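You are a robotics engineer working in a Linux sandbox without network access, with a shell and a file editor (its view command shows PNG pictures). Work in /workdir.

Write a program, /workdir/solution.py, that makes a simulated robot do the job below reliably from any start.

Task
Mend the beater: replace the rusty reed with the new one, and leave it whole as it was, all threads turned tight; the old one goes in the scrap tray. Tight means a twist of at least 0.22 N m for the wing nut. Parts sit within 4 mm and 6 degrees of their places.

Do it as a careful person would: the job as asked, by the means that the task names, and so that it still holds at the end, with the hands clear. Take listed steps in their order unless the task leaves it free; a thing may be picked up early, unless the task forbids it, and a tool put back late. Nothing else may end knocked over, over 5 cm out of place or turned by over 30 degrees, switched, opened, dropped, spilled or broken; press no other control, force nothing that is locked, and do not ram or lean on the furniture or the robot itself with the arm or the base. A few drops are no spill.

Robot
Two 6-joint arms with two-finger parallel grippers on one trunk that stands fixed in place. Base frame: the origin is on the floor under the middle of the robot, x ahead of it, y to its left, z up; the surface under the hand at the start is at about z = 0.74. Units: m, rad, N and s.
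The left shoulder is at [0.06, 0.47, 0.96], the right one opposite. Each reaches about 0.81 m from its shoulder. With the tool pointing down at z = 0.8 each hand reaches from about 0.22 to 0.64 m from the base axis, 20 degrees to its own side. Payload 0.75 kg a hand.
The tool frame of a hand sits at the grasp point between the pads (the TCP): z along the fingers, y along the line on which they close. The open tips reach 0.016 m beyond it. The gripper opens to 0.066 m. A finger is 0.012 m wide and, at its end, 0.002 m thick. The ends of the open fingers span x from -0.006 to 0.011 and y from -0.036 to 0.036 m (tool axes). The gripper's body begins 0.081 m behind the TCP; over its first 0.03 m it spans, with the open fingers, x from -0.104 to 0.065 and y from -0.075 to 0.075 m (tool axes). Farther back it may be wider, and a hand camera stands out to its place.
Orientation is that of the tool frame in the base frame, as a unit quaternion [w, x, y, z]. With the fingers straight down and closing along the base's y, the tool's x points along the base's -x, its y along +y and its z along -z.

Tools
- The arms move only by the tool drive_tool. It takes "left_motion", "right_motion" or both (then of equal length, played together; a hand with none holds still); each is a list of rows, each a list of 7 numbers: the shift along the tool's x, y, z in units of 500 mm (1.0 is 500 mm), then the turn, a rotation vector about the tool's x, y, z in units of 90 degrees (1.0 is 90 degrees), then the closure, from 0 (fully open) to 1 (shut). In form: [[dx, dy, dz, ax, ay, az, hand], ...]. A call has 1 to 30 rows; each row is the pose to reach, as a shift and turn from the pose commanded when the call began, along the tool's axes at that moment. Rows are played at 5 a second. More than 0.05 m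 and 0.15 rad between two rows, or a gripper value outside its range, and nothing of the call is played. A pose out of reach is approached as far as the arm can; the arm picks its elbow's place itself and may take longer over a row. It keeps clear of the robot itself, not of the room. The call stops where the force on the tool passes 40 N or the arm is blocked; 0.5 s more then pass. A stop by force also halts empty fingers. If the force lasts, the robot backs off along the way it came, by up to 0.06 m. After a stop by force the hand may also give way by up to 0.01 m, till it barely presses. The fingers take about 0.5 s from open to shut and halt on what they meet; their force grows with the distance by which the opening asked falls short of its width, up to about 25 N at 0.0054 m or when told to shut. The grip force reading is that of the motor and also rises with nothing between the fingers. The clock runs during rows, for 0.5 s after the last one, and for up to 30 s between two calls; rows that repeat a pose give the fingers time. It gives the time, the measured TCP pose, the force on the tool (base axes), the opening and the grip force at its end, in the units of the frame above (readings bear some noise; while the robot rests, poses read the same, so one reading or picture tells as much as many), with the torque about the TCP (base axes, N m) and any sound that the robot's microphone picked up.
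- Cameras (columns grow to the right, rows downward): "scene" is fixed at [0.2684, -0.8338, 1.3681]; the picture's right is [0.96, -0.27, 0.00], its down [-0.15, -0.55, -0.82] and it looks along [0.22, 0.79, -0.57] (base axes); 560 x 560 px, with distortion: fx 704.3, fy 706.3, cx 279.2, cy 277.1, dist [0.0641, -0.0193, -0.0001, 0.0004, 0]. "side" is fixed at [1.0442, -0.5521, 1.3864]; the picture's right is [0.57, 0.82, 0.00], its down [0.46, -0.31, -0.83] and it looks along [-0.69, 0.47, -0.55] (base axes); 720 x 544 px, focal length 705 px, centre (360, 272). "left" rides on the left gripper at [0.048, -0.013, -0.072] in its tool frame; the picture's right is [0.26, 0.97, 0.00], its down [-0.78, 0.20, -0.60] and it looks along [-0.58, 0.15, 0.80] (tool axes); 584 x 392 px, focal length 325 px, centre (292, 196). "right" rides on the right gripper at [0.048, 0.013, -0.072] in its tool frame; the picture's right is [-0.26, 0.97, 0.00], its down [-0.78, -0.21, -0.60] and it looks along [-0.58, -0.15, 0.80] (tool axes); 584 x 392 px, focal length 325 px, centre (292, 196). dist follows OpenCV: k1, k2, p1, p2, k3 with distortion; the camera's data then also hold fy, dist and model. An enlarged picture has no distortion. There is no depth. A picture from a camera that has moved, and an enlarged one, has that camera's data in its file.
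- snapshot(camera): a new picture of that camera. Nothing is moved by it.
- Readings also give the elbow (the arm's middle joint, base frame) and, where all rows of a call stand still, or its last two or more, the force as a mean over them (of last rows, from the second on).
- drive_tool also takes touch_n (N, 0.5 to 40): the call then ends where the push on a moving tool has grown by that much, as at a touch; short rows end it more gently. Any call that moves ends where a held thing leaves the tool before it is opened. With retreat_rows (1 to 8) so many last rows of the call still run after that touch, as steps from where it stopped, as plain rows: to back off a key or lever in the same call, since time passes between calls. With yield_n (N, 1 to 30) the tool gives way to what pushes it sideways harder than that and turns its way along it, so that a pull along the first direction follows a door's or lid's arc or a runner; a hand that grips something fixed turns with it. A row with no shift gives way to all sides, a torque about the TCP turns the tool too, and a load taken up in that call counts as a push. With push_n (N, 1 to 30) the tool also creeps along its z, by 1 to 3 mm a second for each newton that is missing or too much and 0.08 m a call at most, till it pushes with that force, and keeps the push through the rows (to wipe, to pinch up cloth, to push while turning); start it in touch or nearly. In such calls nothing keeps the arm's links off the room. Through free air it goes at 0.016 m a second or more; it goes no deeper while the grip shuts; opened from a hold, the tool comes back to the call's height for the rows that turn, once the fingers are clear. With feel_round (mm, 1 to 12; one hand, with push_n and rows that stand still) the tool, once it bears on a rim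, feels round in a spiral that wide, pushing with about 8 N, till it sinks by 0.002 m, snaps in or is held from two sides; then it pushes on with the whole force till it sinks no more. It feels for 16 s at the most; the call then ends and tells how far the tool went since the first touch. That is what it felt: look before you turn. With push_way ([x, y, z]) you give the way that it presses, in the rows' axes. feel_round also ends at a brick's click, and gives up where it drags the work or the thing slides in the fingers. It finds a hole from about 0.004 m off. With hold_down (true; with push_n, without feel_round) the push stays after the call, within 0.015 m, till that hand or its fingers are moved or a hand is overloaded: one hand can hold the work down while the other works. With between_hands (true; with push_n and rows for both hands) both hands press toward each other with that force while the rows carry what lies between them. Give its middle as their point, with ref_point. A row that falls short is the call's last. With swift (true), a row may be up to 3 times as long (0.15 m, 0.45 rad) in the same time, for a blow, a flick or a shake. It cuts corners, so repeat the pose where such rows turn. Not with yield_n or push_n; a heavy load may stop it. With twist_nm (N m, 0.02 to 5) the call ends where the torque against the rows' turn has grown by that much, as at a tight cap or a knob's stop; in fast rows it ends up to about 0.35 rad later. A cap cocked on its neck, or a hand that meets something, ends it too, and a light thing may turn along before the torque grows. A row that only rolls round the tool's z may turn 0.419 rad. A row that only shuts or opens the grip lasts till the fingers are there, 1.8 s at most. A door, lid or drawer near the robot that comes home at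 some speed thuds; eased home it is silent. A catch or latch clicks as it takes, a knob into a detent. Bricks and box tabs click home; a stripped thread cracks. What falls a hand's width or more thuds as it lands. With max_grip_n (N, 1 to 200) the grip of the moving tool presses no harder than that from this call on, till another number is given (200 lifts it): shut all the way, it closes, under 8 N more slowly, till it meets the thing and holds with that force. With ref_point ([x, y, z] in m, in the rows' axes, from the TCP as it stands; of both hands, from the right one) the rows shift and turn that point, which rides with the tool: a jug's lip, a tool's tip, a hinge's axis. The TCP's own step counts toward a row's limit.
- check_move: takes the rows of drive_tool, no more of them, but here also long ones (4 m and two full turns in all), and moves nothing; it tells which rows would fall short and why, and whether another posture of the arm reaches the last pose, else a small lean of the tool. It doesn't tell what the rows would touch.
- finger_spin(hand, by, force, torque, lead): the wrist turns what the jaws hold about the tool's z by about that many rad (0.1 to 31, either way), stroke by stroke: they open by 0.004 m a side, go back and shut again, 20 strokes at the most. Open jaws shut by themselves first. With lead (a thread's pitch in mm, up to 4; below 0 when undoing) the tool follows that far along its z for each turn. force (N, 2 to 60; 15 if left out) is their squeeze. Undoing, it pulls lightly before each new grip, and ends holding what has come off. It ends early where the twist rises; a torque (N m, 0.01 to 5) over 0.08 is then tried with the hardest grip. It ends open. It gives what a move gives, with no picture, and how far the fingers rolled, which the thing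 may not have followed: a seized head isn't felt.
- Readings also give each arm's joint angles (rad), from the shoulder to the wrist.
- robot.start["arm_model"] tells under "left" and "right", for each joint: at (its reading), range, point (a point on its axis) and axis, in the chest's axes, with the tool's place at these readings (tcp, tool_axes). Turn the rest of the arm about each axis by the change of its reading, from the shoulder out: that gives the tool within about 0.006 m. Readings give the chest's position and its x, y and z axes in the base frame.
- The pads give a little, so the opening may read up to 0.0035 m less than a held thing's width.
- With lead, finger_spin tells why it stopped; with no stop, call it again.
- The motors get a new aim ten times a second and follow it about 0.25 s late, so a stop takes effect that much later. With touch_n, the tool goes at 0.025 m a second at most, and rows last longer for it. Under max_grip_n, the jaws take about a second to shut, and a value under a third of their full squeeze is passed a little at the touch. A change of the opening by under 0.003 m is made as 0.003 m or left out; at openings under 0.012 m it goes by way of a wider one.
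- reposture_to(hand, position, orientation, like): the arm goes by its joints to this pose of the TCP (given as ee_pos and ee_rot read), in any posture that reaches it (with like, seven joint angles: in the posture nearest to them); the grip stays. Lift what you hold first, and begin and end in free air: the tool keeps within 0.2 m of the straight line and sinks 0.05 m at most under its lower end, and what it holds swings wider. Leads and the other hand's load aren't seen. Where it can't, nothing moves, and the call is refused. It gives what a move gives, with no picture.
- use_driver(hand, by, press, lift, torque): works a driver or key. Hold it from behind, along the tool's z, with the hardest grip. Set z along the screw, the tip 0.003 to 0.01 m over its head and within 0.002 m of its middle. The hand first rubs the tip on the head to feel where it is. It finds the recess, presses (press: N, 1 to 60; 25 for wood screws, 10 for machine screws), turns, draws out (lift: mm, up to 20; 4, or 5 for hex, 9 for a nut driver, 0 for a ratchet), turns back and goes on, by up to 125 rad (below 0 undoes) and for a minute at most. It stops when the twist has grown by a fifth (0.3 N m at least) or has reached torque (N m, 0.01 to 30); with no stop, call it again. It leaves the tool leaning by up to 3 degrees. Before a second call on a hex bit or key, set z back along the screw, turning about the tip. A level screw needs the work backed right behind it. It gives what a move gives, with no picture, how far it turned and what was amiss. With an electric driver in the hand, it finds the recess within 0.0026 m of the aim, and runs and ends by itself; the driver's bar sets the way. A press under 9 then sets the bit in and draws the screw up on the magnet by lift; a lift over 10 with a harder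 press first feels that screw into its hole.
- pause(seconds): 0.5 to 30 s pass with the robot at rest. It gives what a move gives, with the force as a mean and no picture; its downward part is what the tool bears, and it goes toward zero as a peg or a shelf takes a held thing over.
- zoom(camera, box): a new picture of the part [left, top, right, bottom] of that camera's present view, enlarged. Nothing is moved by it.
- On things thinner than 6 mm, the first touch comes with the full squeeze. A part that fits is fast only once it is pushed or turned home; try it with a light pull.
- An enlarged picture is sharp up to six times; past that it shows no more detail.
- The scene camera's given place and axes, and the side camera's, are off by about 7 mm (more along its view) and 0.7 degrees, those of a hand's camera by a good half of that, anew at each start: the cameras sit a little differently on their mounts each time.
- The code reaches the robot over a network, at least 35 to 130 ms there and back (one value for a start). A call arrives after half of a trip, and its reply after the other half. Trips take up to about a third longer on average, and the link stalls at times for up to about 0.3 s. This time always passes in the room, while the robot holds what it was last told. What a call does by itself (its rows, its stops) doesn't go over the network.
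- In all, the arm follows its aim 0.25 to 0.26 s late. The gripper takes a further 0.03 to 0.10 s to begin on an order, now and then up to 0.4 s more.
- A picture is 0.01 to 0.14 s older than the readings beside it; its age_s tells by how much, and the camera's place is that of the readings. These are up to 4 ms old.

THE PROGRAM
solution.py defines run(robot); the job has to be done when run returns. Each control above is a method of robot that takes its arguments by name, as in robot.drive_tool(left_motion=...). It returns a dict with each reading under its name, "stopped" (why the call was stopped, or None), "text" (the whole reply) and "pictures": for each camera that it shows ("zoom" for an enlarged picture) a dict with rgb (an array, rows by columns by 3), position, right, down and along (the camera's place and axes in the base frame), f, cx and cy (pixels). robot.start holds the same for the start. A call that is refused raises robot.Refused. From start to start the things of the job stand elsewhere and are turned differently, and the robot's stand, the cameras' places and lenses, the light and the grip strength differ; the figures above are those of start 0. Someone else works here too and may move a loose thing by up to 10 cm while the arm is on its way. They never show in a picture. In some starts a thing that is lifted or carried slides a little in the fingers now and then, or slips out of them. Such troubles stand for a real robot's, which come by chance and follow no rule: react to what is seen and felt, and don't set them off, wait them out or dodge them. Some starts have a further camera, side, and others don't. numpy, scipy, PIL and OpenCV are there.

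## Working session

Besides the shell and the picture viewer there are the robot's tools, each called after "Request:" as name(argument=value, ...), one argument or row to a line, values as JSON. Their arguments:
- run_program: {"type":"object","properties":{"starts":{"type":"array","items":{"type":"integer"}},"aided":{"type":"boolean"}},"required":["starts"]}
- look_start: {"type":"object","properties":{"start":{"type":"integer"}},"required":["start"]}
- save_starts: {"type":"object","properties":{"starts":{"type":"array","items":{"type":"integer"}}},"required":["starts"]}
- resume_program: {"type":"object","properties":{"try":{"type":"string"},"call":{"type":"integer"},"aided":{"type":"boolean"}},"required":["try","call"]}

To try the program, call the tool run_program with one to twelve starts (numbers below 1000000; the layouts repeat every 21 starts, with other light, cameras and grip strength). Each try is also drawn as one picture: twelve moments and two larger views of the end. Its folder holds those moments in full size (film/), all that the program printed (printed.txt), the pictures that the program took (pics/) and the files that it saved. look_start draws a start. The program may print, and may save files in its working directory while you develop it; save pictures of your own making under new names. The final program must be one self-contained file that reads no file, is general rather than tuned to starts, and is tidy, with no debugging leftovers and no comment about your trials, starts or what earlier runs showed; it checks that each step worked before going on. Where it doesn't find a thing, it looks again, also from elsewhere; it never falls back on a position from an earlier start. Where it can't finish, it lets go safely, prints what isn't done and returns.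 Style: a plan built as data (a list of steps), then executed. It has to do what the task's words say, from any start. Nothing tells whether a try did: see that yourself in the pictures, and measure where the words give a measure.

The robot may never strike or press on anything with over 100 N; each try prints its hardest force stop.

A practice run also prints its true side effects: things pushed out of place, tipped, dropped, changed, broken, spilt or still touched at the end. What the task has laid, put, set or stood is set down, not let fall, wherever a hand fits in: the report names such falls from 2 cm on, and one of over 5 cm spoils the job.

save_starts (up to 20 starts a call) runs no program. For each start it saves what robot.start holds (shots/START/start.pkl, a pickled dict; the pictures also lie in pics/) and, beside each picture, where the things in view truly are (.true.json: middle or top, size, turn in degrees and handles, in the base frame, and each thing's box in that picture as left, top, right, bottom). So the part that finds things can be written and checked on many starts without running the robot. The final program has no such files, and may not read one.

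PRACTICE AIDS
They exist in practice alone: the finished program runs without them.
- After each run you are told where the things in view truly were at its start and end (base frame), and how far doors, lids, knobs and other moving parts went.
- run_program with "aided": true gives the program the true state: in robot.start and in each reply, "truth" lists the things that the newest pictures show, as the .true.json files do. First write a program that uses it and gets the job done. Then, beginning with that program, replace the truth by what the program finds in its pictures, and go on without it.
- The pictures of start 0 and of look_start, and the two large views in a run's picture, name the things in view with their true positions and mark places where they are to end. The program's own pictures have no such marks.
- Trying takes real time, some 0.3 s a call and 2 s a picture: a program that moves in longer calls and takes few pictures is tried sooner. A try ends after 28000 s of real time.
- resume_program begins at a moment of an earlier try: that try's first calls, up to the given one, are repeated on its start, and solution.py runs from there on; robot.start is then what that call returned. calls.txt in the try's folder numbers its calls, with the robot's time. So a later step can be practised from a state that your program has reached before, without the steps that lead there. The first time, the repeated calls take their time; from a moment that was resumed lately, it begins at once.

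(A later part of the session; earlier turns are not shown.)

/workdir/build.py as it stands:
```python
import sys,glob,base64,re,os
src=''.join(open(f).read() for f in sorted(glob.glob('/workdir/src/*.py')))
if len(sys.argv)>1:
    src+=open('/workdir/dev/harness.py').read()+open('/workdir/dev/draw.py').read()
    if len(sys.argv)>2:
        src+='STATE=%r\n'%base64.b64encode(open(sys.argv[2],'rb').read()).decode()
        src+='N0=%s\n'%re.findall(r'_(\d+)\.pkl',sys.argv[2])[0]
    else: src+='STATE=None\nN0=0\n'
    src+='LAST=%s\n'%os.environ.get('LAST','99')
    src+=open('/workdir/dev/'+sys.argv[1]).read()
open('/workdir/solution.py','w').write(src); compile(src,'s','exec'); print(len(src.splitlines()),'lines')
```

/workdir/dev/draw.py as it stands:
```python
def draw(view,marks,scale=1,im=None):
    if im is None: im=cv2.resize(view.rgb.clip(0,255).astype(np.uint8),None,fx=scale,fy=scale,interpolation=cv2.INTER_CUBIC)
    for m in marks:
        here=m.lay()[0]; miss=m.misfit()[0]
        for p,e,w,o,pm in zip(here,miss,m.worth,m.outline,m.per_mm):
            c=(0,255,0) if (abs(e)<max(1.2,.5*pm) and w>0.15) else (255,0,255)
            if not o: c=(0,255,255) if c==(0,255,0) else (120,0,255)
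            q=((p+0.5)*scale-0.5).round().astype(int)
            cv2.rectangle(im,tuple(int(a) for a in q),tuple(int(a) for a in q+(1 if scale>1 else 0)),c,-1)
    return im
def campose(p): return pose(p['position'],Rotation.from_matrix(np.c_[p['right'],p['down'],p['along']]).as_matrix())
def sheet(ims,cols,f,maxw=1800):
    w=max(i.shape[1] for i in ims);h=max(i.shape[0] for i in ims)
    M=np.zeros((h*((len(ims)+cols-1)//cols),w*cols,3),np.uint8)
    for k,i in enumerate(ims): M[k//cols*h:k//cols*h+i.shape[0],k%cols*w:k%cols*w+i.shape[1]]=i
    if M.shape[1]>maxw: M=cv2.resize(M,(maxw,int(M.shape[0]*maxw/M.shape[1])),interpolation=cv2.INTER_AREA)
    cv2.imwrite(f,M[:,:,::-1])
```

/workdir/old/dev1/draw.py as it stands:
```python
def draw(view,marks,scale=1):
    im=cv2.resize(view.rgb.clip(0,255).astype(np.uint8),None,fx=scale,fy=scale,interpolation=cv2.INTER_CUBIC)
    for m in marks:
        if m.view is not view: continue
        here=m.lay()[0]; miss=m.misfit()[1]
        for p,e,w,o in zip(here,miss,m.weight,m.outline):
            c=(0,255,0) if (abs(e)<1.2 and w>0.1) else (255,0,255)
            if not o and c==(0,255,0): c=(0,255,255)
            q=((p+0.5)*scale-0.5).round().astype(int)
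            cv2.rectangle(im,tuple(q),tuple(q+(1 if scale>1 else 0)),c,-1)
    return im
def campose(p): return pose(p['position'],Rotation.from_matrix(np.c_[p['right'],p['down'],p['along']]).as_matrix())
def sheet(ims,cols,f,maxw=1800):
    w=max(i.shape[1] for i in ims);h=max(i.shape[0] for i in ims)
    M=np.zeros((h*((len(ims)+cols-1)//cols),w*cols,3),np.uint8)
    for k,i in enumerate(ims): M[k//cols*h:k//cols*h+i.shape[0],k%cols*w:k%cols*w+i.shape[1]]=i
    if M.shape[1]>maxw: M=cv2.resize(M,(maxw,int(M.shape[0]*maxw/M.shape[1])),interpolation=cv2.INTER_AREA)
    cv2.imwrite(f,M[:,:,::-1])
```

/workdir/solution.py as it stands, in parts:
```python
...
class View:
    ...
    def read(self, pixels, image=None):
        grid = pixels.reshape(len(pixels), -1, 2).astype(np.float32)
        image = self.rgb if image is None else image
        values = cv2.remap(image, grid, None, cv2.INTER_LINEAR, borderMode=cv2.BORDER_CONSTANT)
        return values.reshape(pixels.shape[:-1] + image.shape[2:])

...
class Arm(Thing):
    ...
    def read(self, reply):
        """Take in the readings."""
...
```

```bash
cd /workdir; cat src/i_job.py | sed -n 330,613p; cat src/z_run.py
```

```text
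            way = self.ways_out(nut, nut.pose)
            self.shut_on(arm, nut)
            self.raise_load(arm, way, self.frame)
        if nut.parent in self.arms:
            self.lay_aside(nut)

    def run_up(self, arm, nut):
        """Turn a nut until it has left its thread."""
        for _ in range(MOST_STROKES):
            self.check(arm, self.half_turn(arm, nut, -1))
            if nut.value[2, 3] > THREAD_TOP + 0.7 * PITCH:
                return
            self.wind_back(arm, -1)
            if nut.value[2, 3] < THREAD_TOP:
                self.recentre(arm, nut)
        raise Trouble(f"the {nut.name} does not come up")

    # ---- the cap and the reeds

    def remove_cap(self):
        if self.cap.parent is not self.table or not self.seat_for(self.cap):
            self.lay(*self.take(self.cap, self.spot))
        self.old_reed.loosen(doubts(0.7, 0, 0.7, 0.2))

    def scrap_reed(self):
        reed = self.old_reed
        if reed.parent is self.tray:
            return
        for _ in range(2):
            choice = self.scrap_place()
            if choice is None:
                raise Trouble("no arm can take the rusty reed to the tray")
            _, arm, grasp, way, path = choice
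            if reed.parent is not arm:
                self.lift_out(arm, reed, grasp)
        way, path = ([place @ inv(reed.value) for place in places] for places in (way, path))
        self.travel(arm, way[0])
        if any(self.share_in_tray(self.view(camera), "mat") > 0.05 for camera in (arm.camera, self.scene)):
            self.confirm(arm.camera, self.tray)
        self.check(arm, arm.line(way[1], speed=0.04))
        self.check(arm, arm.line(*way[2:], speed=0.015, free=False))
        arm.drive([arm.aim] * 6, np.linspace(0.018, FULL_OPENING, 6))
        arm.load = None
        reed.hang_on(self.tray)
        reed.found = False
        self.check(arm, arm.line(*path, speed=0.03, free=False))
        self.withdraw(arm)

    def inspect_tray(self):
        arm = self.nearest_arm(self.tray)
        heading = (-90, -45, -135, 0)[self.troubles % 4] * DEG * arm.sign
        posted = self.go_to_look(arm, corners([self.tray]), heading, 20 * DEG, 0.3)
        if self.share_in_tray(self.view(arm.camera if posted else self.scene), "wood") < 0.3:
            raise Trouble("no rust shows in the tray")

    # ---- fitting

    def post_watcher(self, arm, seat, points):
        """The cameras that watch the load go to its seat: one from the side and, with the last word, its own hand's."""
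        other, room = self.other(arm), arm.body(arm.solve(self.frame.pose @ seat @ inv(arm.load.value)))
        heading = yaw_of(self.frame.pose) - (35, 15, 50)[self.troubles % 3] * DEG * other.sign
        posted = self.go_to_look(other, points, heading, 60 * DEG, 0.24, room, 30)
        other.loosen(np.r_[np.zeros(6), 3 * SLACK, np.zeros(6)])
        return [other.camera if posted else self.scene, arm.camera]

    def window(self, camera, arm, thing, points):
        """What a watching camera is to enlarge."""
        if camera is arm.camera:
            return None
        return np.r_[points, corners([thing, self.frame] if thing is self.new_reed else [thing])]

    def watch(self, arm, cameras, points):
        """See how the load lies to the frame; either may have been nudged."""
        thing = arm.load
        self.frame.loosen(doubts(0.5, yaw=0.2))
        thing.loosen(doubts(0.2, 0.3, 0.3, 0.3), FINGER_TIP)
        frame_shown = load_shown = False
        for camera in cameras:
            view = self.view(camera, self.window(camera, arm, thing, points))
            shown = self.see_again(view, self.frame, NUDGED, need=0.78)
            frame_shown |= shown
            load_shown |= (shown or camera is arm.camera) and self.see_load(arm, view)
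        if not frame_shown:
            self.astray.append(self.frame)
        if not (frame_shown and load_shown):
            raise Trouble(f"the {(thing if frame_shown else self.frame).name} does not show")
        if self.is_askew(thing):
            raise Trouble(f"the {thing.name} sits askew in the fingers")

    def misfit(self, thing, goal, keys):
        """By how much a thing's key points miss their places at a goal on the frame."""
        return at(inv(self.frame.pose) @ thing.pose, keys) - at(goal, keys)

    def round_keys(self, place, keys):
        """Points a little above and below the key points of a part at a place on the frame."""
        return at(self.frame.pose @ place, np.concatenate([keys + Z * 0.025, keys - Z * 0.04]))

    def align(self, arm, goal, keys, cameras, across, free):
        """Look and correct until the load's key points are within so many mm of a goal on the frame."""
        thing, points = arm.load, self.round_keys(goal, keys)
        for attempt in range(4):
            self.watch(arm, cameras, points)
            miss = self.misfit(thing, goal, keys) / MM
            if np.hypot(*miss.T[:2]).max() < across * (1.4 + 0.15 * attempt) and np.abs(miss[:, 2]).max() < 2:
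                if attempt or not free:
                    break
            target, held = self.frame.pose @ goal @ inv(thing.value), at(thing.value, keys)
            if free:
                self.check(arm, arm.approach(target, held, 1.3 * across, 1.6))
            elif np.abs(miss).max() < (8 if attempt else 14):
                self.check(arm, arm.settle(target, held, across, 2.0, 1.5, 4))
            else:
                raise Trouble(f"the {thing.name} has caught on the frame")

    def enter(self, arm, seat, keys, cameras, entry, across, free):
        """Bring the load through an opening that begins so high above its seat and leaves so many mm to spare."""
        thing = arm.load

        def tool(goal):
            return self.frame.pose @ goal @ inv(thing.value)

        for attempt in range(7):
            mouth = pose(turn(Z * 2.4 * attempt) @ X * 0.35 * MM * np.sqrt(max(attempt - 1, 0))) @ raised(seat, entry)
            self.check(arm, arm.line(tool(raised(mouth, 0.005)), speed=0.025))
            self.align(arm, raised(mouth, 0.003), keys, cameras, across, free)
            if free:
                self.check(arm, arm.approach(tool(mouth), at(thing.value, keys), across, 1.1, 6))
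            depth = self.misfit(thing, mouth, keys)[:, 2].mean() + min(entry + 0.001, 0.007)
            self.check(arm, arm.line(raised(arm.pose, -depth), speed=0.012, free=False))
            self.watch(arm, cameras, self.round_keys(mouth, keys))
            if self.misfit(thing, mouth, keys)[:, 2].max() < -0.003:
                return
        raise Trouble(f"the {thing.name} does not go in")

    def fit(self, arm, seat, keys, entries):
        """Put the load into its seat through each of its entries, let go, and see that it sits there."""
        thing = arm.load
        self.travel(arm, self.ways_out(thing, self.frame.pose @ seat)[-1] @ inv(thing.value))
        points = self.round_keys(raised(seat, entries[0][0]), keys)
        cameras = self.post_watcher(arm, seat, points)
        thing.loosen(0.4 * SLID, FINGER_TIP)
        self.watch(arm, cameras, points)
        way = self.ways_out(thing, self.frame.pose @ seat)[1:]
        self.check(arm, arm.line(*[place @ inv(thing.value) for place in reversed(way)], speed=0.04))
        for number, (entry, across) in enumerate(entries):
            self.enter(arm, seat, keys, cameras, entry, across, number == 0)
        self.check(arm, arm.line(self.frame.pose @ raised(seat, -0.001) @ inv(thing.value), speed=0.02, free=False))
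        self.let_go(arm, self.frame)
        self.withdraw(arm)
        thing.loosen(doubts(0.5, 3, 1.5, 0.3))
        for camera in cameras:
            self.confirm(camera, thing, self.window(camera, arm, thing, self.round_keys(seat, keys)))
        if not self.is_seated(thing):
            raise Trouble(f"the {thing.name} does not sit in its place")

    def is_seated(self, part):
        """Whether a part is in its place on the frame; a nut, anywhere on its thread."""
        if part.parent is not self.frame:
            return False
        if part.shape is NUT:
            step = gap(self.seat(part), part.value)
            return norm(step[:2]) < 0.003 and step[2] < 0.003
        ends = at(part.value, (0.114 * Y, -0.114 * Y)) - self.seat(part)[:3, 3]
        return np.all(np.abs(ends[:, 0]) < 0.008) and np.all(np.abs(ends[:, 2]) < 0.003)

    def fit_reed(self):
        if not self.is_seated(self.new_reed):
            keys = np.array([0.114 * Y, -0.114 * Y])
            self.fit(*self.take(self.new_reed, self.seat_for), keys, [(0.081, 0.9), (0.0125, 1.6)])

    def fit_cap(self):
        if not self.is_seated(self.cap):
            self.fit(*self.take(self.cap, self.seat_for), np.array([STUD_SPAN * Y, -STUD_SPAN * Y]), [(0.036, 0.8)])

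    def screw_on(self, side):
        nut = self.nuts[side]
        if not self.is_seated(nut):
            self.cap.loosen(doubts(0.8, 0.2, 0.1, 0.2))
            self.fit(*self.take(nut, self.seat_for), np.zeros((1, 3)), [(STUD_TOP - THREAD_TOP, 0.5)])
            nut.pin(flat(*self.seat(nut)[:3, 3], yaw_of(nut.value)), doubts(0.1, 0.1, 0.2, INF))
        arm = self.reach_to_turn(nut, 1)
        self.run_down(arm, nut)
        arm.grip(NUT_OPENING, 3)
        self.withdraw(arm)
        nut.loosen(doubts(0, 2, 0, 8))
        self.confirm(arm.camera, nut)
        if nut.value[2, 3] > NUT_SEAT + 0.0025:
            raise Trouble(f"the {nut.name} is not down on the cap")

    def run_down(self, arm, nut):
        """Turn a nut down its thread and tighten it, until a fresh grip bears out that it is tight."""
        firm_grips = 0
        for _ in range(MOST_STROKES):
            if firm_grips:
                arm.grip(WING_SPAN - 0.009, 3)
            bears = firm_grips or self.turn_on(arm, nut)
            goal = max(TIGHT - 0.02 * firm_grips, ENOUGH)
            twist = self.tighten(arm, nut, goal) if bears else 0
            if firm_grips and twist >= goal:
                return
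            firm_grips = firm_grips + 1 if twist >= FIRM else 0
            self.wind_back(arm, 1)
            self.recentre(arm, nut)
        raise Trouble(f"the {nut.name} does not get tight")

    def turn_on(self, arm, nut):
        """Give a nut half a turn, slowly where it is near the cap; gives whether it came to bear."""
        near = nut.value[2, 3] < NUT_SEAT + 1.2 * PITCH
        stopped = self.half_turn(arm, nut, 1, 0.125 if near else 0.4, twist_nm=SNUG if near else 1.5 * SNUG)
        return bool(stopped) or arm.twist > SNUG

    def tighten(self, arm, nut, goal):
        """Turn the nut on in small steps, so few that the pads do not creep off its wings; gives the twist reached."""
        twists = [0.17]
        while twists[-1] < goal and len(twists) < 7 and sum(t >= FIRM for t in twists) < 3 and arm.joints[5] < 2.8:
            if self.stroke(arm, nut, 0.06, 0.03, wait=0) or arm.width < WING_SPAN - 0.006:
                raise Trouble(f"the fingers slipped off the {nut.name}")
            twists.append(min(arm.twist, twists[-1] + 0.09))          # a leap of the reading is not believed at once
        self.stroke(arm, nut, -0.04, wait=0)
        return max(twists)

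    # ---- trouble

    def back_off(self, arm):
        """Take a hand up and away from whatever it was at; a load that it has lost is to be looked for."""
        thing = arm.load
        if thing is self.frame:
            self.let_go(arm, self.table)
            self.astray.append(thing)
        elif thing and arm.width < arm.held_width - 0.004:
            arm.load = None
            thing.hang_on(self.table)
            self.mark_found(thing, False)
            self.astray.append(thing)
        if not arm.load:
            if arm.opening < arm.width + 0.001:
                arm.grip(min(max(arm.width + 0.025, 0.04), 0.056), 3)
            if arm.pose[2, 3] < TABLE_HEIGHT + 0.2:
                self.withdraw(arm)
            return
        seat = self.frame.pose @ self.seat(thing)
        low = seat if norm(gap(thing.pose, seat)[:2]) < 0.02 else flat(*thing.pose[:2, 3], TABLE_HEIGHT + 0.01, 0)
        rise = self.ways_out(thing, low)[1][2, 3] - thing.pose[2, 3]
        if rise > 0:
            self.check(arm, arm.line(raised(arm.pose, rise), speed=0.03))

    def seek(self, thing):
        """Find what has gone astray: in the seat that it came from or was going to, or else on the table."""
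        near, value = flat(*thing.pose[:2, 3], TABLE_HEIGHT, yaw_of(thing.pose)), inv(self.frame.pose) @ thing.pose
        seats = [self.origins.get(thing, (thing.parent, thing.value))]
        if thing in self.origins and seats[0][0] is not self.frame:       # it has slipped on its way to the frame
            seats += [(self.frame, self.seat(thing))] * (norm(gap(value, self.seat(thing))[:2]) < 0.06)
        for parent, value in seats:
            if parent is not self.table:
                thing.place(value, doubts(), parent)
                if self.examine(thing):
                    return
        if thing is self.cap:
            self.find(thing, near, 0.25, self.examine)
        else:
            self.find(thing, near)

    def recover(self):
        """Get the hands clear, and find what is not where it was."""
        self.troubles += 1
        for arm in self.arms:
            self.back_off(arm)
        while self.astray:
            thing = self.astray[0]
            if thing.parent not in self.arms:
                self.seek(thing)
            self.astray = [other for other in self.astray if other is not thing]

    def put_down(self, arm):
        """Leave the work: what the hand holds is laid aside or, where that cannot be, lowered till it bears."""
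        with contextlib.suppress(Trouble):
            self.back_off(arm)
            if arm.load:
                self.lay_aside(arm.load)
        if arm.load:
            arm.line(raised(arm.pose, self.table.pose[2, 3] - corners([arm.load])[:, 2].min()), free=False, touch_n=12)
            self.let_go(arm, self.table)
            self.withdraw(arm)
        self.rest(arm)


# What a step is for, what does it, and whether the later steps depend on it.
Step = collections.namedtuple("Step", "words action vital", defaults=[True])
PLAN = [Step("find the beater", Job.survey),
        Step("find the new reed", lambda job: job.locate(job.block, -0.22)),
        Step("find the scrap tray", lambda job: job.locate(job.tray, 0.27)),
        Step("bring the beater within reach", Job.fetch_beater),
        Step("take off the right nut", lambda job: job.unscrew("right")),
        Step("take off the left nut", lambda job: job.unscrew("left")),
        Step("take off the cap", Job.remove_cap),
        Step("lay the rusty reed in the tray", Job.scrap_reed),
        Step("see the rusty reed lie in the tray", Job.inspect_tray, vital=False),
        Step("set the new reed in the frame", Job.fit_reed),
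        Step("put the cap back", Job.fit_cap),
        Step("screw the right nut on tight", lambda job: job.screw_on("right")),
        Step("screw the left nut on tight", lambda job: job.screw_on("left")),
        Step("put the beater back in its place", Job.return_beater),
        Step("take the hands clear", Job.clear_hands)]
TRIES = 7


def carry_out(robot, job, step):
    """Try a step until it has worked; gives whether it did."""
    for attempt in range(TRIES):
        try:
            if attempt:
                job.recover()
            step.action(job)
            return True
        except (Trouble, robot.Refused) as trouble:
            print(f"Trying to {step.words}: {trouble}.")
    return False


def run(robot):
    job, undone = Job(robot), list(PLAN)
    for step in PLAN:
        if carry_out(robot, job, step):
            undone.remove(step)
        elif step.vital:
            for arm in job.arms:
                with contextlib.suppress(Trouble, robot.Refused):
                    job.put_down(arm)
            break
    print("Not done: " + "; ".join(step.words for step in undone) + "." if undone else "The beater is mended.")
```

```bash
cd /workdir; export OMP_NUM_THREADS=1 OPENBLAS_NUM_THREADS=1; cp solution.py /tmp/solution_030.py; python build.py go.py; (timeout 500 python dev/t5.py 0 5 9 19 > /tmp/t5a.txt 2>&1 &) ; timeout 500 python dev/t5.py 8 20 3 6 > /tmp/t5b.txt 2>&1; sleep 10; tail -30 /tmp/t5a.txt /tmp/t5b.txt
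```

```text
2338 linestail: option used in invalid context -- 3
```

```bash
cd /workdir; sleep 15; tail -n 30 /tmp/t5a.txt; echo ----; tail -n 30 /tmp/t5b.txt; cat dev/go.py go.py 2>/dev/null | head -150
```

```text
0 [741, 744] ['0.0', '0.0', '0.0', '2.0'] pics 164 [353. -91. -10.] (array([ 458., -108.,  -15.]), '0.35 l lean-24 off0') 23s
5 [750, 753] ['0.1', '0.2', '2.0', '2.0'] pics 165 [383.  12.  -0.] (array([488.,  69.,   0.]), '0.04 l lean-6 off0') 32s
9 [738, 740] ['0.0', '0.1', '0.0', '0.0'] pics 164 [ 363. -121.   20.] (array([ 503., -139.,   15.]), '2.46 l lean-30 off13') 98s
----
8 [753, 756] ['0.1', '0.2', '2.0', '2.0'] pics 167 [383.  26.  -0.] (array([488.,  84.,  -0.]), '0.01 l lean-6 off0') 44s
20 [747, 750] ['0.0', '0.2', '2.0', '2.0'] pics 164 [364. -23.  10.] (array([488., -60.,  -0.]), '0.04 l lean-12 off0') 29s
3 [733, 736] ['0.1', '0.0', '0.1', '0.0'] pics 165 [393.  41.  -0.] (array([293.,  38.,  -0.]), '0.00 l lean-0 off0') 40s
6 [692, 696] ['0.2', '0.0', '0.0', '0.0'] pics 157 [410.  45.   0.] (array([309.,  42.,   0.]), '0.01 l lean-6 off0') 26s
def note(*a): open('trace.txt','a').write(' '.join(map(str,a))+'\n')
def _wrap(cls,name,after):
    f=getattr(cls,name)
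    def g(s,*a,**k):
        r=f(s,*a,**k); note(s.link.robot.n,name,after(s,r,*a,**k)); return r
    setattr(cls,name,g)
_wrap(Job,'align',lambda s,r,arm,goal,keys,*a:s.misfit(arm.load,goal,keys).ravel()/MM)
_wrap(Job,'stroke',lambda s,r,arm,nut,*a,**k:f'z{nut.value[2,3]/MM:.2f} j{arm.joints[5]:.2f} T{arm.twist:.2f} w{arm.width} {"STOP" if r else ""}')
_wrap(Job,'shut_on',lambda s,r,arm,thing:f'{arm.name} {thing.name} w{arm.width}')
_wrap(Job,'see_load',lambda s,r,arm,view:f'{r} w{arm.width} {mm(arm.load.value)}')
_wrap(Job,'share_in_tray',lambda s,r,view,c:f'{view.camera.name} {c} {r:.3f}')
_rec=Job.recover
def _recover(s):
    open(f'stateR_{s.link.robot.n}.pkl','wb').write(dumps(s)); _rec(s)
Job.recover=_recover
_init=Trouble.__init__
def _tinit(s,*a):
    _init(s,*a); note(_R[0].n,'TROUBLE',a,'>'.join(f.name for f in traceback.extract_stack()[-6:-1]))
Trouble.__init__=_tinit
_R=[None]
def run(robot):
    R=_R[0]=Rec(robot,N0); first=0
    if STATE:
        job=restored(R); first=job.step
    else: job=Job(R)
    try:
        if STATE and getattr(job,'busy',False): job.recover()
        for i,step in enumerate(PLAN):
            words=step.words
            if i<first or i>=LAST: continue
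            job.step=i; job.busy=False; open(f'state{i}_{R.n}.pkl','wb').write(dumps(job)); job.busy=True
            note(f'[{i}] {words} call {R.n} t {job.link.reply["clock"]:.0f}')
            if not carry_out(R,job,step):
                print('FAILED',i)
                if step.vital: break
        else: print('DONE')
        job.step=i+1; job.busy=False; open(f'stateE_{R.n}.pkl','wb').write(dumps(job)); note('end',R.n,job.link.reply['clock'])
    except Exception: print(brief()); note(traceback.format_exc()); open(f'stateX_{R.n}.pkl','wb').write(dumps(job))
    finally: R.save()
```

```bash
cd /workdir; sleep 20; cat /tmp/t5a.txt; mkdir -p old/v31; cp src/*.py old/v31/; python build.py go.py; python -c "import ast;ast.parse(open('solution.py').read())"
```

```text
0 [741, 744] ['0.0', '0.0', '0.0', '2.0'] pics 164 [353. -91. -10.] (array([ 458., -108.,  -15.]), '0.35 l lean-24 off0') 23s
5 [750, 753] ['0.1', '0.2', '2.0', '2.0'] pics 165 [383.  12.  -0.] (array([488.,  69.,   0.]), '0.04 l lean-6 off0') 32s
9 [738, 740] ['0.0', '0.1', '0.0', '0.0'] pics 164 [ 363. -121.   20.] (array([ 503., -139.,   15.]), '2.46 l lean-30 off13') 98s
19 [755, 758] ['0.1', '0.2', '2.0', '2.0'] pics 165 [383.  -7.   0.] (array([488., -64.,  -0.]), '0.05 l lean-12 off0') 24s
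2338 lines
```

Request:
run_program(
  starts=[302,313,314,315,316,317,318,319,320,321,322,323],
)

```text
start 302: the program ran to its end; ended at 1497 s after 608 calls; force stops 0; side effects: none; picture: runs/031_start302/film.png
truly, at the start (base frame, m): new reed middle [0.432, -0.177, 0.795], turned -3.0 degrees; reed cap middle [0.46, 0.045, 0.863], turned -90.0 degrees; wing nut middle [0.46, 0.174, 0.885], turned -90.0 degrees; wing nut middle [0.46, -0.084, 0.885], turned -90.0 degrees; rusty reed middle [0.46, 0.045, 0.815], turned -90.0 degrees; scrap top [0.443, 0.319, 0.744], turned -70.0 degrees; reed block middle [0.432, -0.177, 0.754], turned -93.0 degrees; scrap tray middle [0.443, 0.319, 0.752], turned -70.0 degrees; wick pin middle [0.541, 0.491, 0.811], turned -90.0 degrees; loom beater middle [0.46, 0.045, 0.813], turned -90.0 degrees; star knob middle [0.44, 0.48, 0.75], turned -90.0 degrees; wick pin middle [0.541, 0.539, 0.811], turned -90.0 degrees; pin block middle [0.54, 0.515, 0.762], turned -90.0 degrees; star knob middle [0.44, 0.55, 0.75], turned -90.0 degrees; wick bar middle [0.32, 0.585, 0.746], turned -90.0 degrees
truly, at the end (base frame, m): new reed middle [0.457, 0.047, 0.815], turned -90.0 degrees; reed cap middle [0.457, 0.046, 0.863], turned -90.0 degrees; wing nut middle [0.457, 0.175, 0.885], turned -118.0 degrees; wing nut middle [0.456, -0.083, 0.885], turned -121.0 degrees; rusty reed middle [0.437, 0.331, 0.75], turned 20.0 degrees; scrap top [0.443, 0.319, 0.744], turned -70.0 degrees; wick pin middle [0.541, 0.491, 0.811], turned -90.0 degrees; wick pin middle [0.541, 0.539, 0.811], turned -90.0 degrees; scrap tray middle [0.443, 0.319, 0.752], turned -70.0 degrees; star knob middle [0.44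, 0.48, 0.75], turned -90.0 degrees; wick bar middle [0.32, 0.585, 0.746], turned -90.0 degrees; star knob middle [0.44, 0.55, 0.75], turned -90.0 degrees; reed block middle [0.432, -0.178, 0.754], turned -93.0 degrees; pin block middle [0.54, 0.515, 0.762], turned -90.0 degrees
Trying to put the cap back: the left arm was stopped: stopped in row 5 (left hand): the held thing left the tool; the commanded pose is now the measured one.
DONE

start 313: the program ran to its end; ended at 1506 s after 575 calls; force stops 0; side effects: none; picture: runs/031_start313/film.png
truly, at the start (base frame, m): new reed middle [0.408, -0.256, 0.795], turned 4.0 degrees; reed cap middle [0.46, -0.055, 0.863], turned -90.0 degrees; wing nut middle [0.46, 0.074, 0.885], turned -90.0 degrees; wing nut middle [0.46, -0.184, 0.885], turned -90.0 degrees; rusty reed middle [0.46, -0.055, 0.815], turned -90.0 degrees; scrap top [0.432, 0.236, 0.744], turned -92.0 degrees; reed block middle [0.408, -0.256, 0.754], turned -86.0 degrees; loom beater middle [0.46, -0.055, 0.813], turned -90.0 degrees; scrap tray middle [0.432, 0.236, 0.752], turned -92.0 degrees
truly, at the end (base frame, m): new reed middle [0.474, -0.068, 0.815], turned 88.0 degrees; reed cap middle [0.474, -0.069, 0.863], turned -92.0 degrees; wing nut middle [0.478, 0.06, 0.885], turned -121.0 degrees; wing nut middle [0.47, -0.198, 0.885], turned -123.0 degrees; rusty reed middle [0.436, 0.249, 0.75], turned -2.0 degrees; scrap top [0.432, 0.236, 0.744], turned -92.0 degrees; wick pin middle [0.541, 0.391, 0.811], turned -90.0 degrees; wick pin middle [0.541, 0.439, 0.811], turned -90.0 degrees; wick bar middle [0.32, 0.485, 0.746], turned -90.0 degrees; star knob middle [0.44, 0.38, 0.75], turned -90.0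 degrees; reed block middle [0.408, -0.256, 0.754], turned -86.0 degrees; star knob middle [0.44, 0.45, 0.75], turned -90.0 degrees; scrap tray middle [0.432, 0.236, 0.752], turned -92.0 degrees; pin block middle [0.54, 0.415, 0.762], turned -90.0 degrees
DONE

start 314: the program ran to its end; ended at 1629 s after 620 calls; force stops 0; side effects: none; picture: runs/031_start314/film.png
truly, at the start (base frame, m): new reed middle [0.416, -0.264, 0.795], turned 7.0 degrees; reed cap middle [0.46, -0.055, 0.863], turned -90.0 degrees; wing nut middle [0.46, 0.074, 0.885], turned -90.0 degrees; wing nut middle [0.46, -0.184, 0.885], turned -90.0 degrees; rusty reed middle [0.46, -0.055, 0.815], turned -90.0 degrees; scrap top [0.461, 0.206, 0.744], turned -95.0 degrees; scrap tray middle [0.461, 0.206, 0.752], turned -95.0 degrees; loom beater middle [0.46, -0.055, 0.813], turned -90.0 degrees; wick pin middle [0.541, 0.391, 0.811], turned -90.0 degrees; reed block middle [0.416, -0.264, 0.754], turned -83.0 degrees; star knob middle [0.44, 0.38, 0.75], turned -90.0 degrees; wick pin middle [0.541, 0.439, 0.811], turned -90.0 degrees; beater leaflet middle [0.723, 0.022, 0.873], turned -93.0 degrees; star knob middle [0.44, 0.45, 0.75], turned -90.0 degrees
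truly, at the end (base frame, m): new reed middle [0.461, -0.055, 0.815], turned -89.0 degrees; reed cap middle [0.461, -0.055, 0.863], turned -89.0 degrees; wing nut middle [0.46, 0.073, 0.885], turned -117.0 degrees; wing nut middle [0.462, -0.185, 0.885], turned -116.0 degrees; rusty reed middle [0.464, 0.218, 0.75], turned -5.0 degrees; scrap top [0.461, 0.206, 0.744], turned -95.0 degrees; wick pin middle [0.541, 0.391, 0.811], turned -90.0 degrees; wick pin middle [0.541, 0.439, 0.811], turned -90.0 degrees; wick bar middle [0.32, 0.485, 0.746], turned -90.0 degrees; star knob middle [0.44, 0.38, 0.75], turned -90.0 degrees; reed block middle [0.416, -0.264, 0.754], turned -83.0 degrees; star knob middle [0.44, 0.45, 0.75], turned -90.0 degrees; pin block middle [0.54, 0.415, 0.762], turned -90.0 degrees; scrap tray middle [0.461, 0.206, 0.752], turned -95.0 degrees
DONE

start 315: the program ran to its end; ended at 1497 s after 619 calls; force stops 0; side effects: none; picture: runs/031_start315/film.png
truly, at the start (base frame, m): new reed middle [0.488, -0.389, 0.795], turned -9.0 degrees; reed cap middle [0.51, -0.155, 0.863], turned -90.0 degrees; wing nut middle [0.51, -0.026, 0.885], turned -90.0 degrees; wing nut middle [0.51, -0.284, 0.885], turned -90.0 degrees; rusty reed middle [0.51, -0.155, 0.815], turned -90.0 degrees; scrap top [0.507, 0.128, 0.744], turned -93.0 degrees; scrap tray middle [0.507, 0.128, 0.752], turned -93.0 degrees; star knob middle [0.49, 0.28, 0.75], turned -90.0 degrees; wick pin middle [0.591, 0.291, 0.811], turned -90.0 degrees; loom beater middle [0.51, -0.155, 0.813], turned -90.0 degrees; wick pin middle [0.591, 0.339, 0.811], turned -90.0 degrees; star knob middle [0.49, 0.35, 0.75], turned -90.0 degrees;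 wick bar middle [0.37, 0.385, 0.746], turned -90.0 degrees; reed block middle [0.488, -0.389, 0.754], turned -99.0 degrees; pin block middle [0.59, 0.315, 0.762], turned -90.0 degrees
truly, at the end (base frame, m): new reed middle [0.51, -0.156, 0.815], turned -90.0 degrees; reed cap middle [0.51, -0.155, 0.863], turned -90.0 degrees; wing nut middle [0.511, -0.027, 0.885], turned -119.0 degrees; wing nut middle [0.509, -0.285, 0.885], turned 148.0 degrees; rusty reed middle [0.507, 0.115, 0.75], turned -3.0 degrees; scrap top [0.507, 0.128, 0.744], turned -93.0 degrees; wick bar middle [0.37, 0.385, 0.746], turned -90.0 degrees; wick pin middle [0.591, 0.339, 0.811], turned -90.0 degrees; reed block middle [0.488, -0.389, 0.754], turned -99.0 degrees; wick pin middle [0.591, 0.291, 0.811], turned -90.0 degrees; star knob middle [0.49, 0.35, 0.75], turned -90.0 degrees; star knob middle [0.49, 0.28, 0.75], turned -90.0 degrees; mould base middle [0.485, 0.525, 0.806], turned -90.0 degrees
Trying to screw the right nut on tight: the right nut has been moved.
DONE

start 316: the program ran to its end; ended at 1574 s after 610 calls; force stops 0; side effects: none; picture: runs/031_start316/film.png
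truly, at the start (base frame, m): new reed middle [0.469, -0.307, 0.795], turned -4.0 degrees; reed cap middle [0.51, -0.105, 0.863], turned -90.0 degrees; wing nut middle [0.51, 0.024, 0.885], turned -90.0 degrees; wing nut middle [0.51, -0.234, 0.885], turned -90.0 degrees; rusty reed middle [0.51, -0.105, 0.815], turned -90.0 degrees; scrap top [0.49, 0.18, 0.744], turned -104.0 degrees; reed block middle [0.469, -0.307, 0.754], turned -94.0 degrees; loom beater middle [0.51, -0.105, 0.813], turned -90.0 degrees; scrap tray middle [0.49, 0.18, 0.752], turned -104.0 degrees
truly, at the end (base frame, m): new reed middle [0.522, -0.115, 0.815], turned 90.0 degrees; reed cap middle [0.522, -0.117, 0.863], turned -90.0 degrees; wing nut middle [0.523, 0.012, 0.885], turned -118.0 degrees; wing nut middle [0.521, -0.246, 0.885], turned -178.0 degrees; rusty reed middle [0.493, 0.194, 0.75], turned -14.0 degrees; scrap top [0.49, 0.18, 0.744], turned -104.0 degrees; wick bar middle [0.37, 0.435, 0.746], turned -90.0 degrees; wick pin middle [0.591, 0.389, 0.811], turned -90.0 degrees; wick pin middle [0.591, 0.341, 0.811], turned -90.0 degrees; reed block middle [0.469, -0.308, 0.754], turned -94.0 degrees; star knob middle [0.49, 0.4, 0.75], turned -90.0 degrees; star knob middle [0.49, 0.33, 0.75], turned -90.0 degrees; mould base middle [0.485, 0.575, 0.806], turned -90.0 degrees
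Trying to set the new reed in the frame: the new reed has caught on the frame.
Trying to put the cap back: the cap has been moved.
DONE

start 317: the program ran to its end; ended at 1574 s after 569 calls; force stops 0; side effects: none; picture: runs/031_start317/film.png
truly, at the start (base frame, m): new reed middle [0.542, -0.35, 0.795], turned -6.0 degrees; reed cap middle [0.46, -0.105, 0.863], turned -90.0 degrees; wing nut middle [0.46, 0.024, 0.885], turned -90.0 degrees; wing nut middle [0.46, -0.234, 0.885], turned -90.0 degrees; rusty reed middle [0.46, -0.105, 0.815], turned -90.0 degrees; scrap top [0.464, 0.159, 0.744], turned -78.0 degrees; loom beater middle [0.46, -0.105, 0.813], turned -90.0 degrees; scrap tray middle [0.464, 0.159, 0.752], turned -78.0 degrees; reed block middle [0.542, -0.35, 0.754], turned -96.0 degrees; wick pin middle [0.541, 0.341, 0.811], turned -90.0 degrees; star knob middle [0.44, 0.33, 0.75], turned -90.0 degrees; wick pin middle [0.541, 0.389, 0.811], turned -90.0 degrees; star knob middle [0.44, 0.4, 0.75], turned -90.0 degrees; pin block middle [0.54, 0.365, 0.762], turned -90.0 degrees; beater leaflet middle [0.738, -0.054, 0.873], turned -87.0 degrees
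truly, at the end (base frame, m): new reed middle [0.456, -0.103, 0.815], turned -90.0 degrees; reed cap middle [0.456, -0.105, 0.863], turned -90.0 degrees; wing nut middle [0.455, 0.024, 0.885], turned -121.0 degrees; wing nut middle [0.456, -0.234, 0.885], turned -123.0 degrees; rusty reed middle [0.508, 0.183, 0.75], turned 24.0 degrees; scrap top [0.514, 0.171, 0.744], turned -66.0 degrees; wick pin middle [0.541, 0.389, 0.811], turned -90.0 degrees; wick pin middle [0.541, 0.341, 0.811], turned -90.0 degrees; wick bar middle [0.32, 0.435, 0.746], turned -90.0 degrees; star knob middle [0.44, 0.4, 0.75], turned -90.0 degrees; star knob middle [0.44, 0.33, 0.75], turned -90.0 degrees; pin block middle [0.54, 0.365, 0.762], turned -90.0 degrees; mould base middle [0.435, 0.575, 0.806], turned -90.0 degrees; reed block middle [0.541, -0.351, 0.754], turned -96.0 degrees
DONE

start 318: the program ran to its end; ended at 793 s after 277 calls; force stops 0; side effects: rd beater was pushed out of place; rd new is still touched; picture: runs/031_start318/film.png
truly, at the start (base frame, m): new reed middle [0.408, -0.177, 0.795], turned -18.0 degrees; reed cap middle [0.46, 0.045, 0.863], turned -90.0 degrees; wing nut middle [0.46, 0.174, 0.885], turned -90.0 degrees; wing nut middle [0.46, -0.084, 0.885], turned -90.0 degrees; rusty reed middle [0.46, 0.045, 0.815], turned -90.0 degrees; scrap top [0.472, 0.305, 0.744], turned -81.0 degrees; reed block middle [0.408, -0.177, 0.754], turned -108.0 degrees; loom beater middle [0.46, 0.045, 0.813], turned -90.0 degrees; scrap tray middle [0.472, 0.305, 0.752], turned -81.0 degrees; wick pin middle [0.541, 0.491, 0.811], turned -90.0 degrees; star knob middle [0.44, 0.48, 0.75], turned -90.0 degrees
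truly, at the end (base frame, m): new reed middle [0.319, 0.044, 0.906], turned -93.0 degrees; reed cap middle [0.469, 0.073, 0.752], turned -91.0 degrees; wing nut middle [0.262, 0.162, 0.75], turned -46.0 degrees; wing nut middle [0.258, -0.069, 0.75], turned -2.0 degrees; rusty reed middle [0.478, 0.292, 0.75], turned 9.0 degrees; scrap top [0.472, 0.305, 0.744], turned -81.0 degrees; loom beater middle [0.365, 0.038, 0.813], turned -93.0 degrees; reed block middle [0.408, -0.178, 0.754], turned -108.0 degrees; scrap tray middle [0.472, 0.305, 0.752], turned -81.0 degrees; star knob middle [0.44, 0.48, 0.75], turned -90.0 degrees
Trying to set the new reed in the frame: the right arm cannot go straight there.
Trying to set the new reed in the frame: no arm can take the new reed where it has to go.
Trying to set the new reed in the frame: no arm can take the new reed where it has to go.
Trying to set the new reed in the frame: no arm can take the new reed where it has to go.
Trying to set the new reed in the frame: no arm can take the new reed where it has to go.
Trying to set the new reed in the frame: no arm can take the new reed where it has to go.
Trying to set the new reed in the frame: no arm can take the new reed where it has to go.
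FAILED 9

start 319: the program ran to its end; ended at 1285 s after 277 calls; force stops 0; side effects: rd beater was pushed out of place; rd nut is still touched; picture: runs/031_start319/film.png
truly, at the start (base frame, m): new reed middle [0.463, -0.26, 0.795], turned -2.0 degrees; reed cap middle [0.46, -0.055, 0.863], turned -90.0 degrees; wing nut middle [0.46, 0.074, 0.885], turned -90.0 degrees; wing nut middle [0.46, -0.184, 0.885], turned -90.0 degrees; rusty reed middle [0.46, -0.055, 0.815], turned -90.0 degrees; scrap top [0.4, 0.225, 0.744], turned -73.0 degrees; scrap tray middle [0.4, 0.225, 0.752], turned -73.0 degrees; loom beater middle [0.46, -0.055, 0.813], turned -90.0 degrees; reed block middle [0.463, -0.26, 0.754], turned -92.0 degrees; wick pin middle [0.541, 0.391, 0.811], turned -90.0 degrees; star knob middle [0.44, 0.38, 0.75], turned -90.0 degrees; wick pin middle [0.541, 0.439, 0.811], turned -90.0 degrees
truly, at the end (base frame, m): new reed middle [0.463, -0.26, 0.795], turned -2.0 degrees; reed cap middle [0.353, -0.034, 0.885], turned -91.0 degrees; wing nut middle [0.355, 0.09, 0.934], turned 148.0 degrees; wing nut middle [0.501, -0.171, 0.75], turned -92.0 degrees; rusty reed middle [0.354, -0.027, 0.838], turned -91.0 degrees; scrap top [0.4, 0.225, 0.744], turned -73.0 degrees; loom beater middle [0.354, -0.024, 0.836], turned -91.0 degrees; scrap tray middle [0.4, 0.225, 0.752], turned -73.0 degrees; star knob middle [0.44, 0.38, 0.75], turned -90.0 degrees; wick pin middle [0.541, 0.391, 0.811], turned -90.0 degrees; wick pin middle [0.541, 0.439, 0.811], turned -90.0 degrees; reed block middle [0.463, -0.26, 0.754], turned -92.0 degrees; pin block middle [0.54, 0.415, 0.762], turned -90.0 degrees; beater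 leaflet middle [0.744, -0.028, 0.873], turned -99.0 degrees; star knob middle [0.44, 0.45, 0.75], turned -90.0 degrees; wick bar middle [0.32, 0.485, 0.746], turned -90.0 degrees
Trying to take off the left nut: the beater is not where it was.
Trying to take off the left nut: the beater is not to be found.
Trying to take off the left nut: the beater is not to be found.
Trying to take off the left nut: the beater is not to be found.
Trying to take off the left nut: the beater is not to be found.
Trying to take off the left nut: the beater is not to be found.
Trying to take off the left nut: the beater is not to be found.
FAILED 5

start 320: the program ran to its end; ended at 1455 s after 580 calls; force stops 0; side effects: none; picture: runs/031_start320/film.png
truly, at the start (base frame, m): new reed middle [0.373, -0.184, 0.795], turned -1.0 degrees; reed cap middle [0.46, 0.045, 0.863], turned -90.0 degrees; wing nut middle [0.46, 0.174, 0.885], turned -90.0 degrees; wing nut middle [0.46, -0.084, 0.885], turned -90.0 degrees; rusty reed middle [0.46, 0.045, 0.815], turned -90.0 degrees; scrap top [0.401, 0.304, 0.744], turned -91.0 degrees; reed block middle [0.373, -0.184, 0.754], turned -91.0 degrees; loom beater middle [0.46, 0.045, 0.813], turned -90.0 degrees; scrap tray middle [0.401, 0.304, 0.752], turned -91.0 degrees; beater leaflet middle [0.685, 0.095, 0.873], turned -97.0 degrees
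truly, at the end (base frame, m): new reed middle [0.463, 0.046, 0.815], turned -90.0 degrees; reed cap middle [0.462, 0.045, 0.863], turned -90.0 degrees; wing nut middle [0.463, 0.175, 0.885], turned -117.0 degrees; wing nut middle [0.462, -0.083, 0.885], turned -115.0 degrees; rusty reed middle [0.399, 0.318, 0.75], turned -1.0 degrees; scrap top [0.401, 0.304, 0.744], turned -91.0 degrees; wick pin middle [0.541, 0.491, 0.811], turned -90.0 degrees; scrap tray middle [0.401, 0.304, 0.752], turned -91.0 degrees; wick pin middle [0.541, 0.539, 0.811], turned -90.0 degrees; star knob middle [0.44, 0.48, 0.75], turned -90.0 degrees; reed block middle [0.373, -0.184, 0.754], turned -91.0 degrees; wick bar middle [0.32, 0.585, 0.746], turned -90.0 degrees; pin block middle [0.54, 0.515, 0.762], turned -90.0 degrees
DONE

start 321: the program ran to its end; ended at 1555 s after 617 calls; force stops 0; side effects: none; picture: runs/031_start321/film.png
truly, at the start (base frame, m): new reed middle [0.47, -0.188, 0.795], turned -10.0 degrees; reed cap middle [0.41, 0.045, 0.863], turned -90.0 degrees; wing nut middle [0.41, 0.174, 0.885], turned -90.0 degrees; wing nut middle [0.41, -0.084, 0.885], turned -90.0 degrees; rusty reed middle [0.41, 0.045, 0.815], turned -90.0 degrees; scrap top [0.425, 0.321, 0.744], turned -101.0 degrees; loom beater middle [0.41, 0.045, 0.813], turned -90.0 degrees; reed block middle [0.47, -0.188, 0.754], turned -100.0 degrees; scrap tray middle [0.425, 0.321, 0.752], turned -101.0 degrees; wick pin middle [0.491, 0.491, 0.811], turned -90.0 degrees; beater leaflet middle [0.72, -0.021, 0.873], turned -87.0 degrees; star knob middle [0.39, 0.48, 0.75], turned -90.0 degrees
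truly, at the end (base frame, m): new reed middle [0.415, 0.052, 0.815], turned -89.0 degrees; reed cap middle [0.416, 0.049, 0.863], turned -89.0 degrees; wing nut middle [0.413, 0.179, 0.885], turned -87.0 degrees; wing nut middle [0.417, -0.079, 0.885], turned -117.0 degrees; rusty reed middle [0.427, 0.307, 0.75], turned -11.0 degrees; scrap top [0.425, 0.321, 0.744], turned -101.0 degrees; wick pin middle [0.491, 0.491, 0.811], turned -90.0 degrees; wick pin middle [0.491, 0.539, 0.811], turned -90.0 degrees; star knob middle [0.39, 0.48, 0.75], turned -90.0 degrees; scrap tray middle [0.425, 0.321, 0.752], turned -101.0 degrees; star knob middle [0.39, 0.55, 0.75], turned -90.0 degrees; wick bar middle [0.27, 0.585, 0.746], turned -90.0 degrees; pin block middle [0.49, 0.515, 0.762], turned -90.0 degrees; reed block middle [0.47, -0.188, 0.754], turned -100.0 degrees
DONE

start 322: the program ran to its end; ended at 1600 s after 687 calls; force stops 0; side effects: none; picture: runs/031_start322/film.png
truly, at the start (base frame, m): new reed middle [0.406, -0.181, 0.795], turned 19.0 degrees; reed cap middle [0.41, 0.045, 0.863], turned -90.0 degrees; wing nut middle [0.41, 0.174, 0.885], turned -90.0 degrees; wing nut middle [0.41, -0.084, 0.885], turned -90.0 degrees; rusty reed middle [0.41, 0.045, 0.815], turned -90.0 degrees; scrap top [0.419, 0.336, 0.744], turned -70.0 degrees; loom beater middle [0.41, 0.045, 0.813], turned -90.0 degrees; reed block middle [0.406, -0.181, 0.754], turned -71.0 degrees; scrap tray middle [0.419, 0.336, 0.752], turned -70.0 degrees; wick pin middle [0.491, 0.491, 0.811], turned -90.0 degrees; beater leaflet middle [0.699, 0.104, 0.873], turned -93.0 degrees
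truly, at the end (base frame, m): new reed middle [0.404, 0.04, 0.815], turned 86.0 degrees; reed cap middle [0.403, 0.04, 0.863], turned -94.0 degrees; wing nut middle [0.413, 0.168, 0.885], turned -123.0 degrees; wing nut middle [0.394, -0.09, 0.885], turned -139.0 degrees; rusty reed middle [0.42, 0.35, 0.75], turned 20.0 degrees; scrap top [0.419, 0.336, 0.744], turned -70.0 degrees; wick pin middle [0.491, 0.491, 0.811], turned -90.0 degrees; wick pin middle [0.491, 0.539, 0.811], turned -90.0 degrees; star knob middle [0.39, 0.48, 0.75], turned -90.0 degrees; scrap tray middle [0.419, 0.336, 0.752], turned -70.0 degrees; star knob middle [0.39, 0.55, 0.75], turned -90.0 degrees; wick bar middle [0.27, 0.585, 0.746], turned -90.0 degrees; pin block middle [0.49, 0.515, 0.762], turned -90.0 degrees; reed block middle [0.406, -0.181, 0.754], turned -71.0 degrees
DONE

start 323: the program ran to its end; ended at 1537 s after 600 calls; force stops 0; side effects: none; picture: runs/031_start323/film.png
truly, at the start (base frame, m): new reed middle [0.432, -0.177, 0.795], turned -3.0 degrees; reed cap middle [0.46, 0.045, 0.863], turned -90.0 degrees; wing nut middle [0.46, 0.174, 0.885], turned -90.0 degrees; wing nut middle [0.46, -0.084, 0.885], turned -90.0 degrees; rusty reed middle [0.46, 0.045, 0.815], turned -90.0 degrees; scrap top [0.443, 0.319, 0.744], turned -70.0 degrees; reed block middle [0.432, -0.177, 0.754], turned -93.0 degrees; loom beater middle [0.46, 0.045, 0.813], turned -90.0 degrees; scrap tray middle [0.443, 0.319, 0.752], turned -70.0 degrees; wick pin middle [0.541, 0.491, 0.811], turned -90.0 degrees
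truly, at the end (base frame, m): new reed middle [0.464, 0.047, 0.815], turned 90.0 degrees; reed cap middle [0.464, 0.047, 0.863], turned -90.0 degrees; wing nut middle [0.464, 0.177, 0.885], turned -118.0 degrees; wing nut middle [0.464, -0.081, 0.885], turned -120.0 degrees; rusty reed middle [0.442, 0.333, 0.75], turned 20.0 degrees; scrap top [0.443, 0.319, 0.744], turned -70.0 degrees; wick pin middle [0.541, 0.491, 0.811], turned -90.0 degrees; wick pin middle [0.541, 0.539, 0.811], turned -90.0 degrees; scrap tray middle [0.443, 0.319, 0.752], turned -70.0 degrees; star knob middle [0.44, 0.48, 0.75], turned -90.0 degrees; wick bar middle [0.32, 0.585, 0.746], turned -90.0 degrees; star knob middle [0.44, 0.55, 0.75], turned -90.0 degrees; reed block middle [0.432, -0.177, 0.754], turned -93.0 degrees; pin block middle [0.54, 0.515, 0.762], turned -90.0 degrees
Trying to set the new reed in the frame: row 1 steps farther than a row can; nothing moved.
DONE
```

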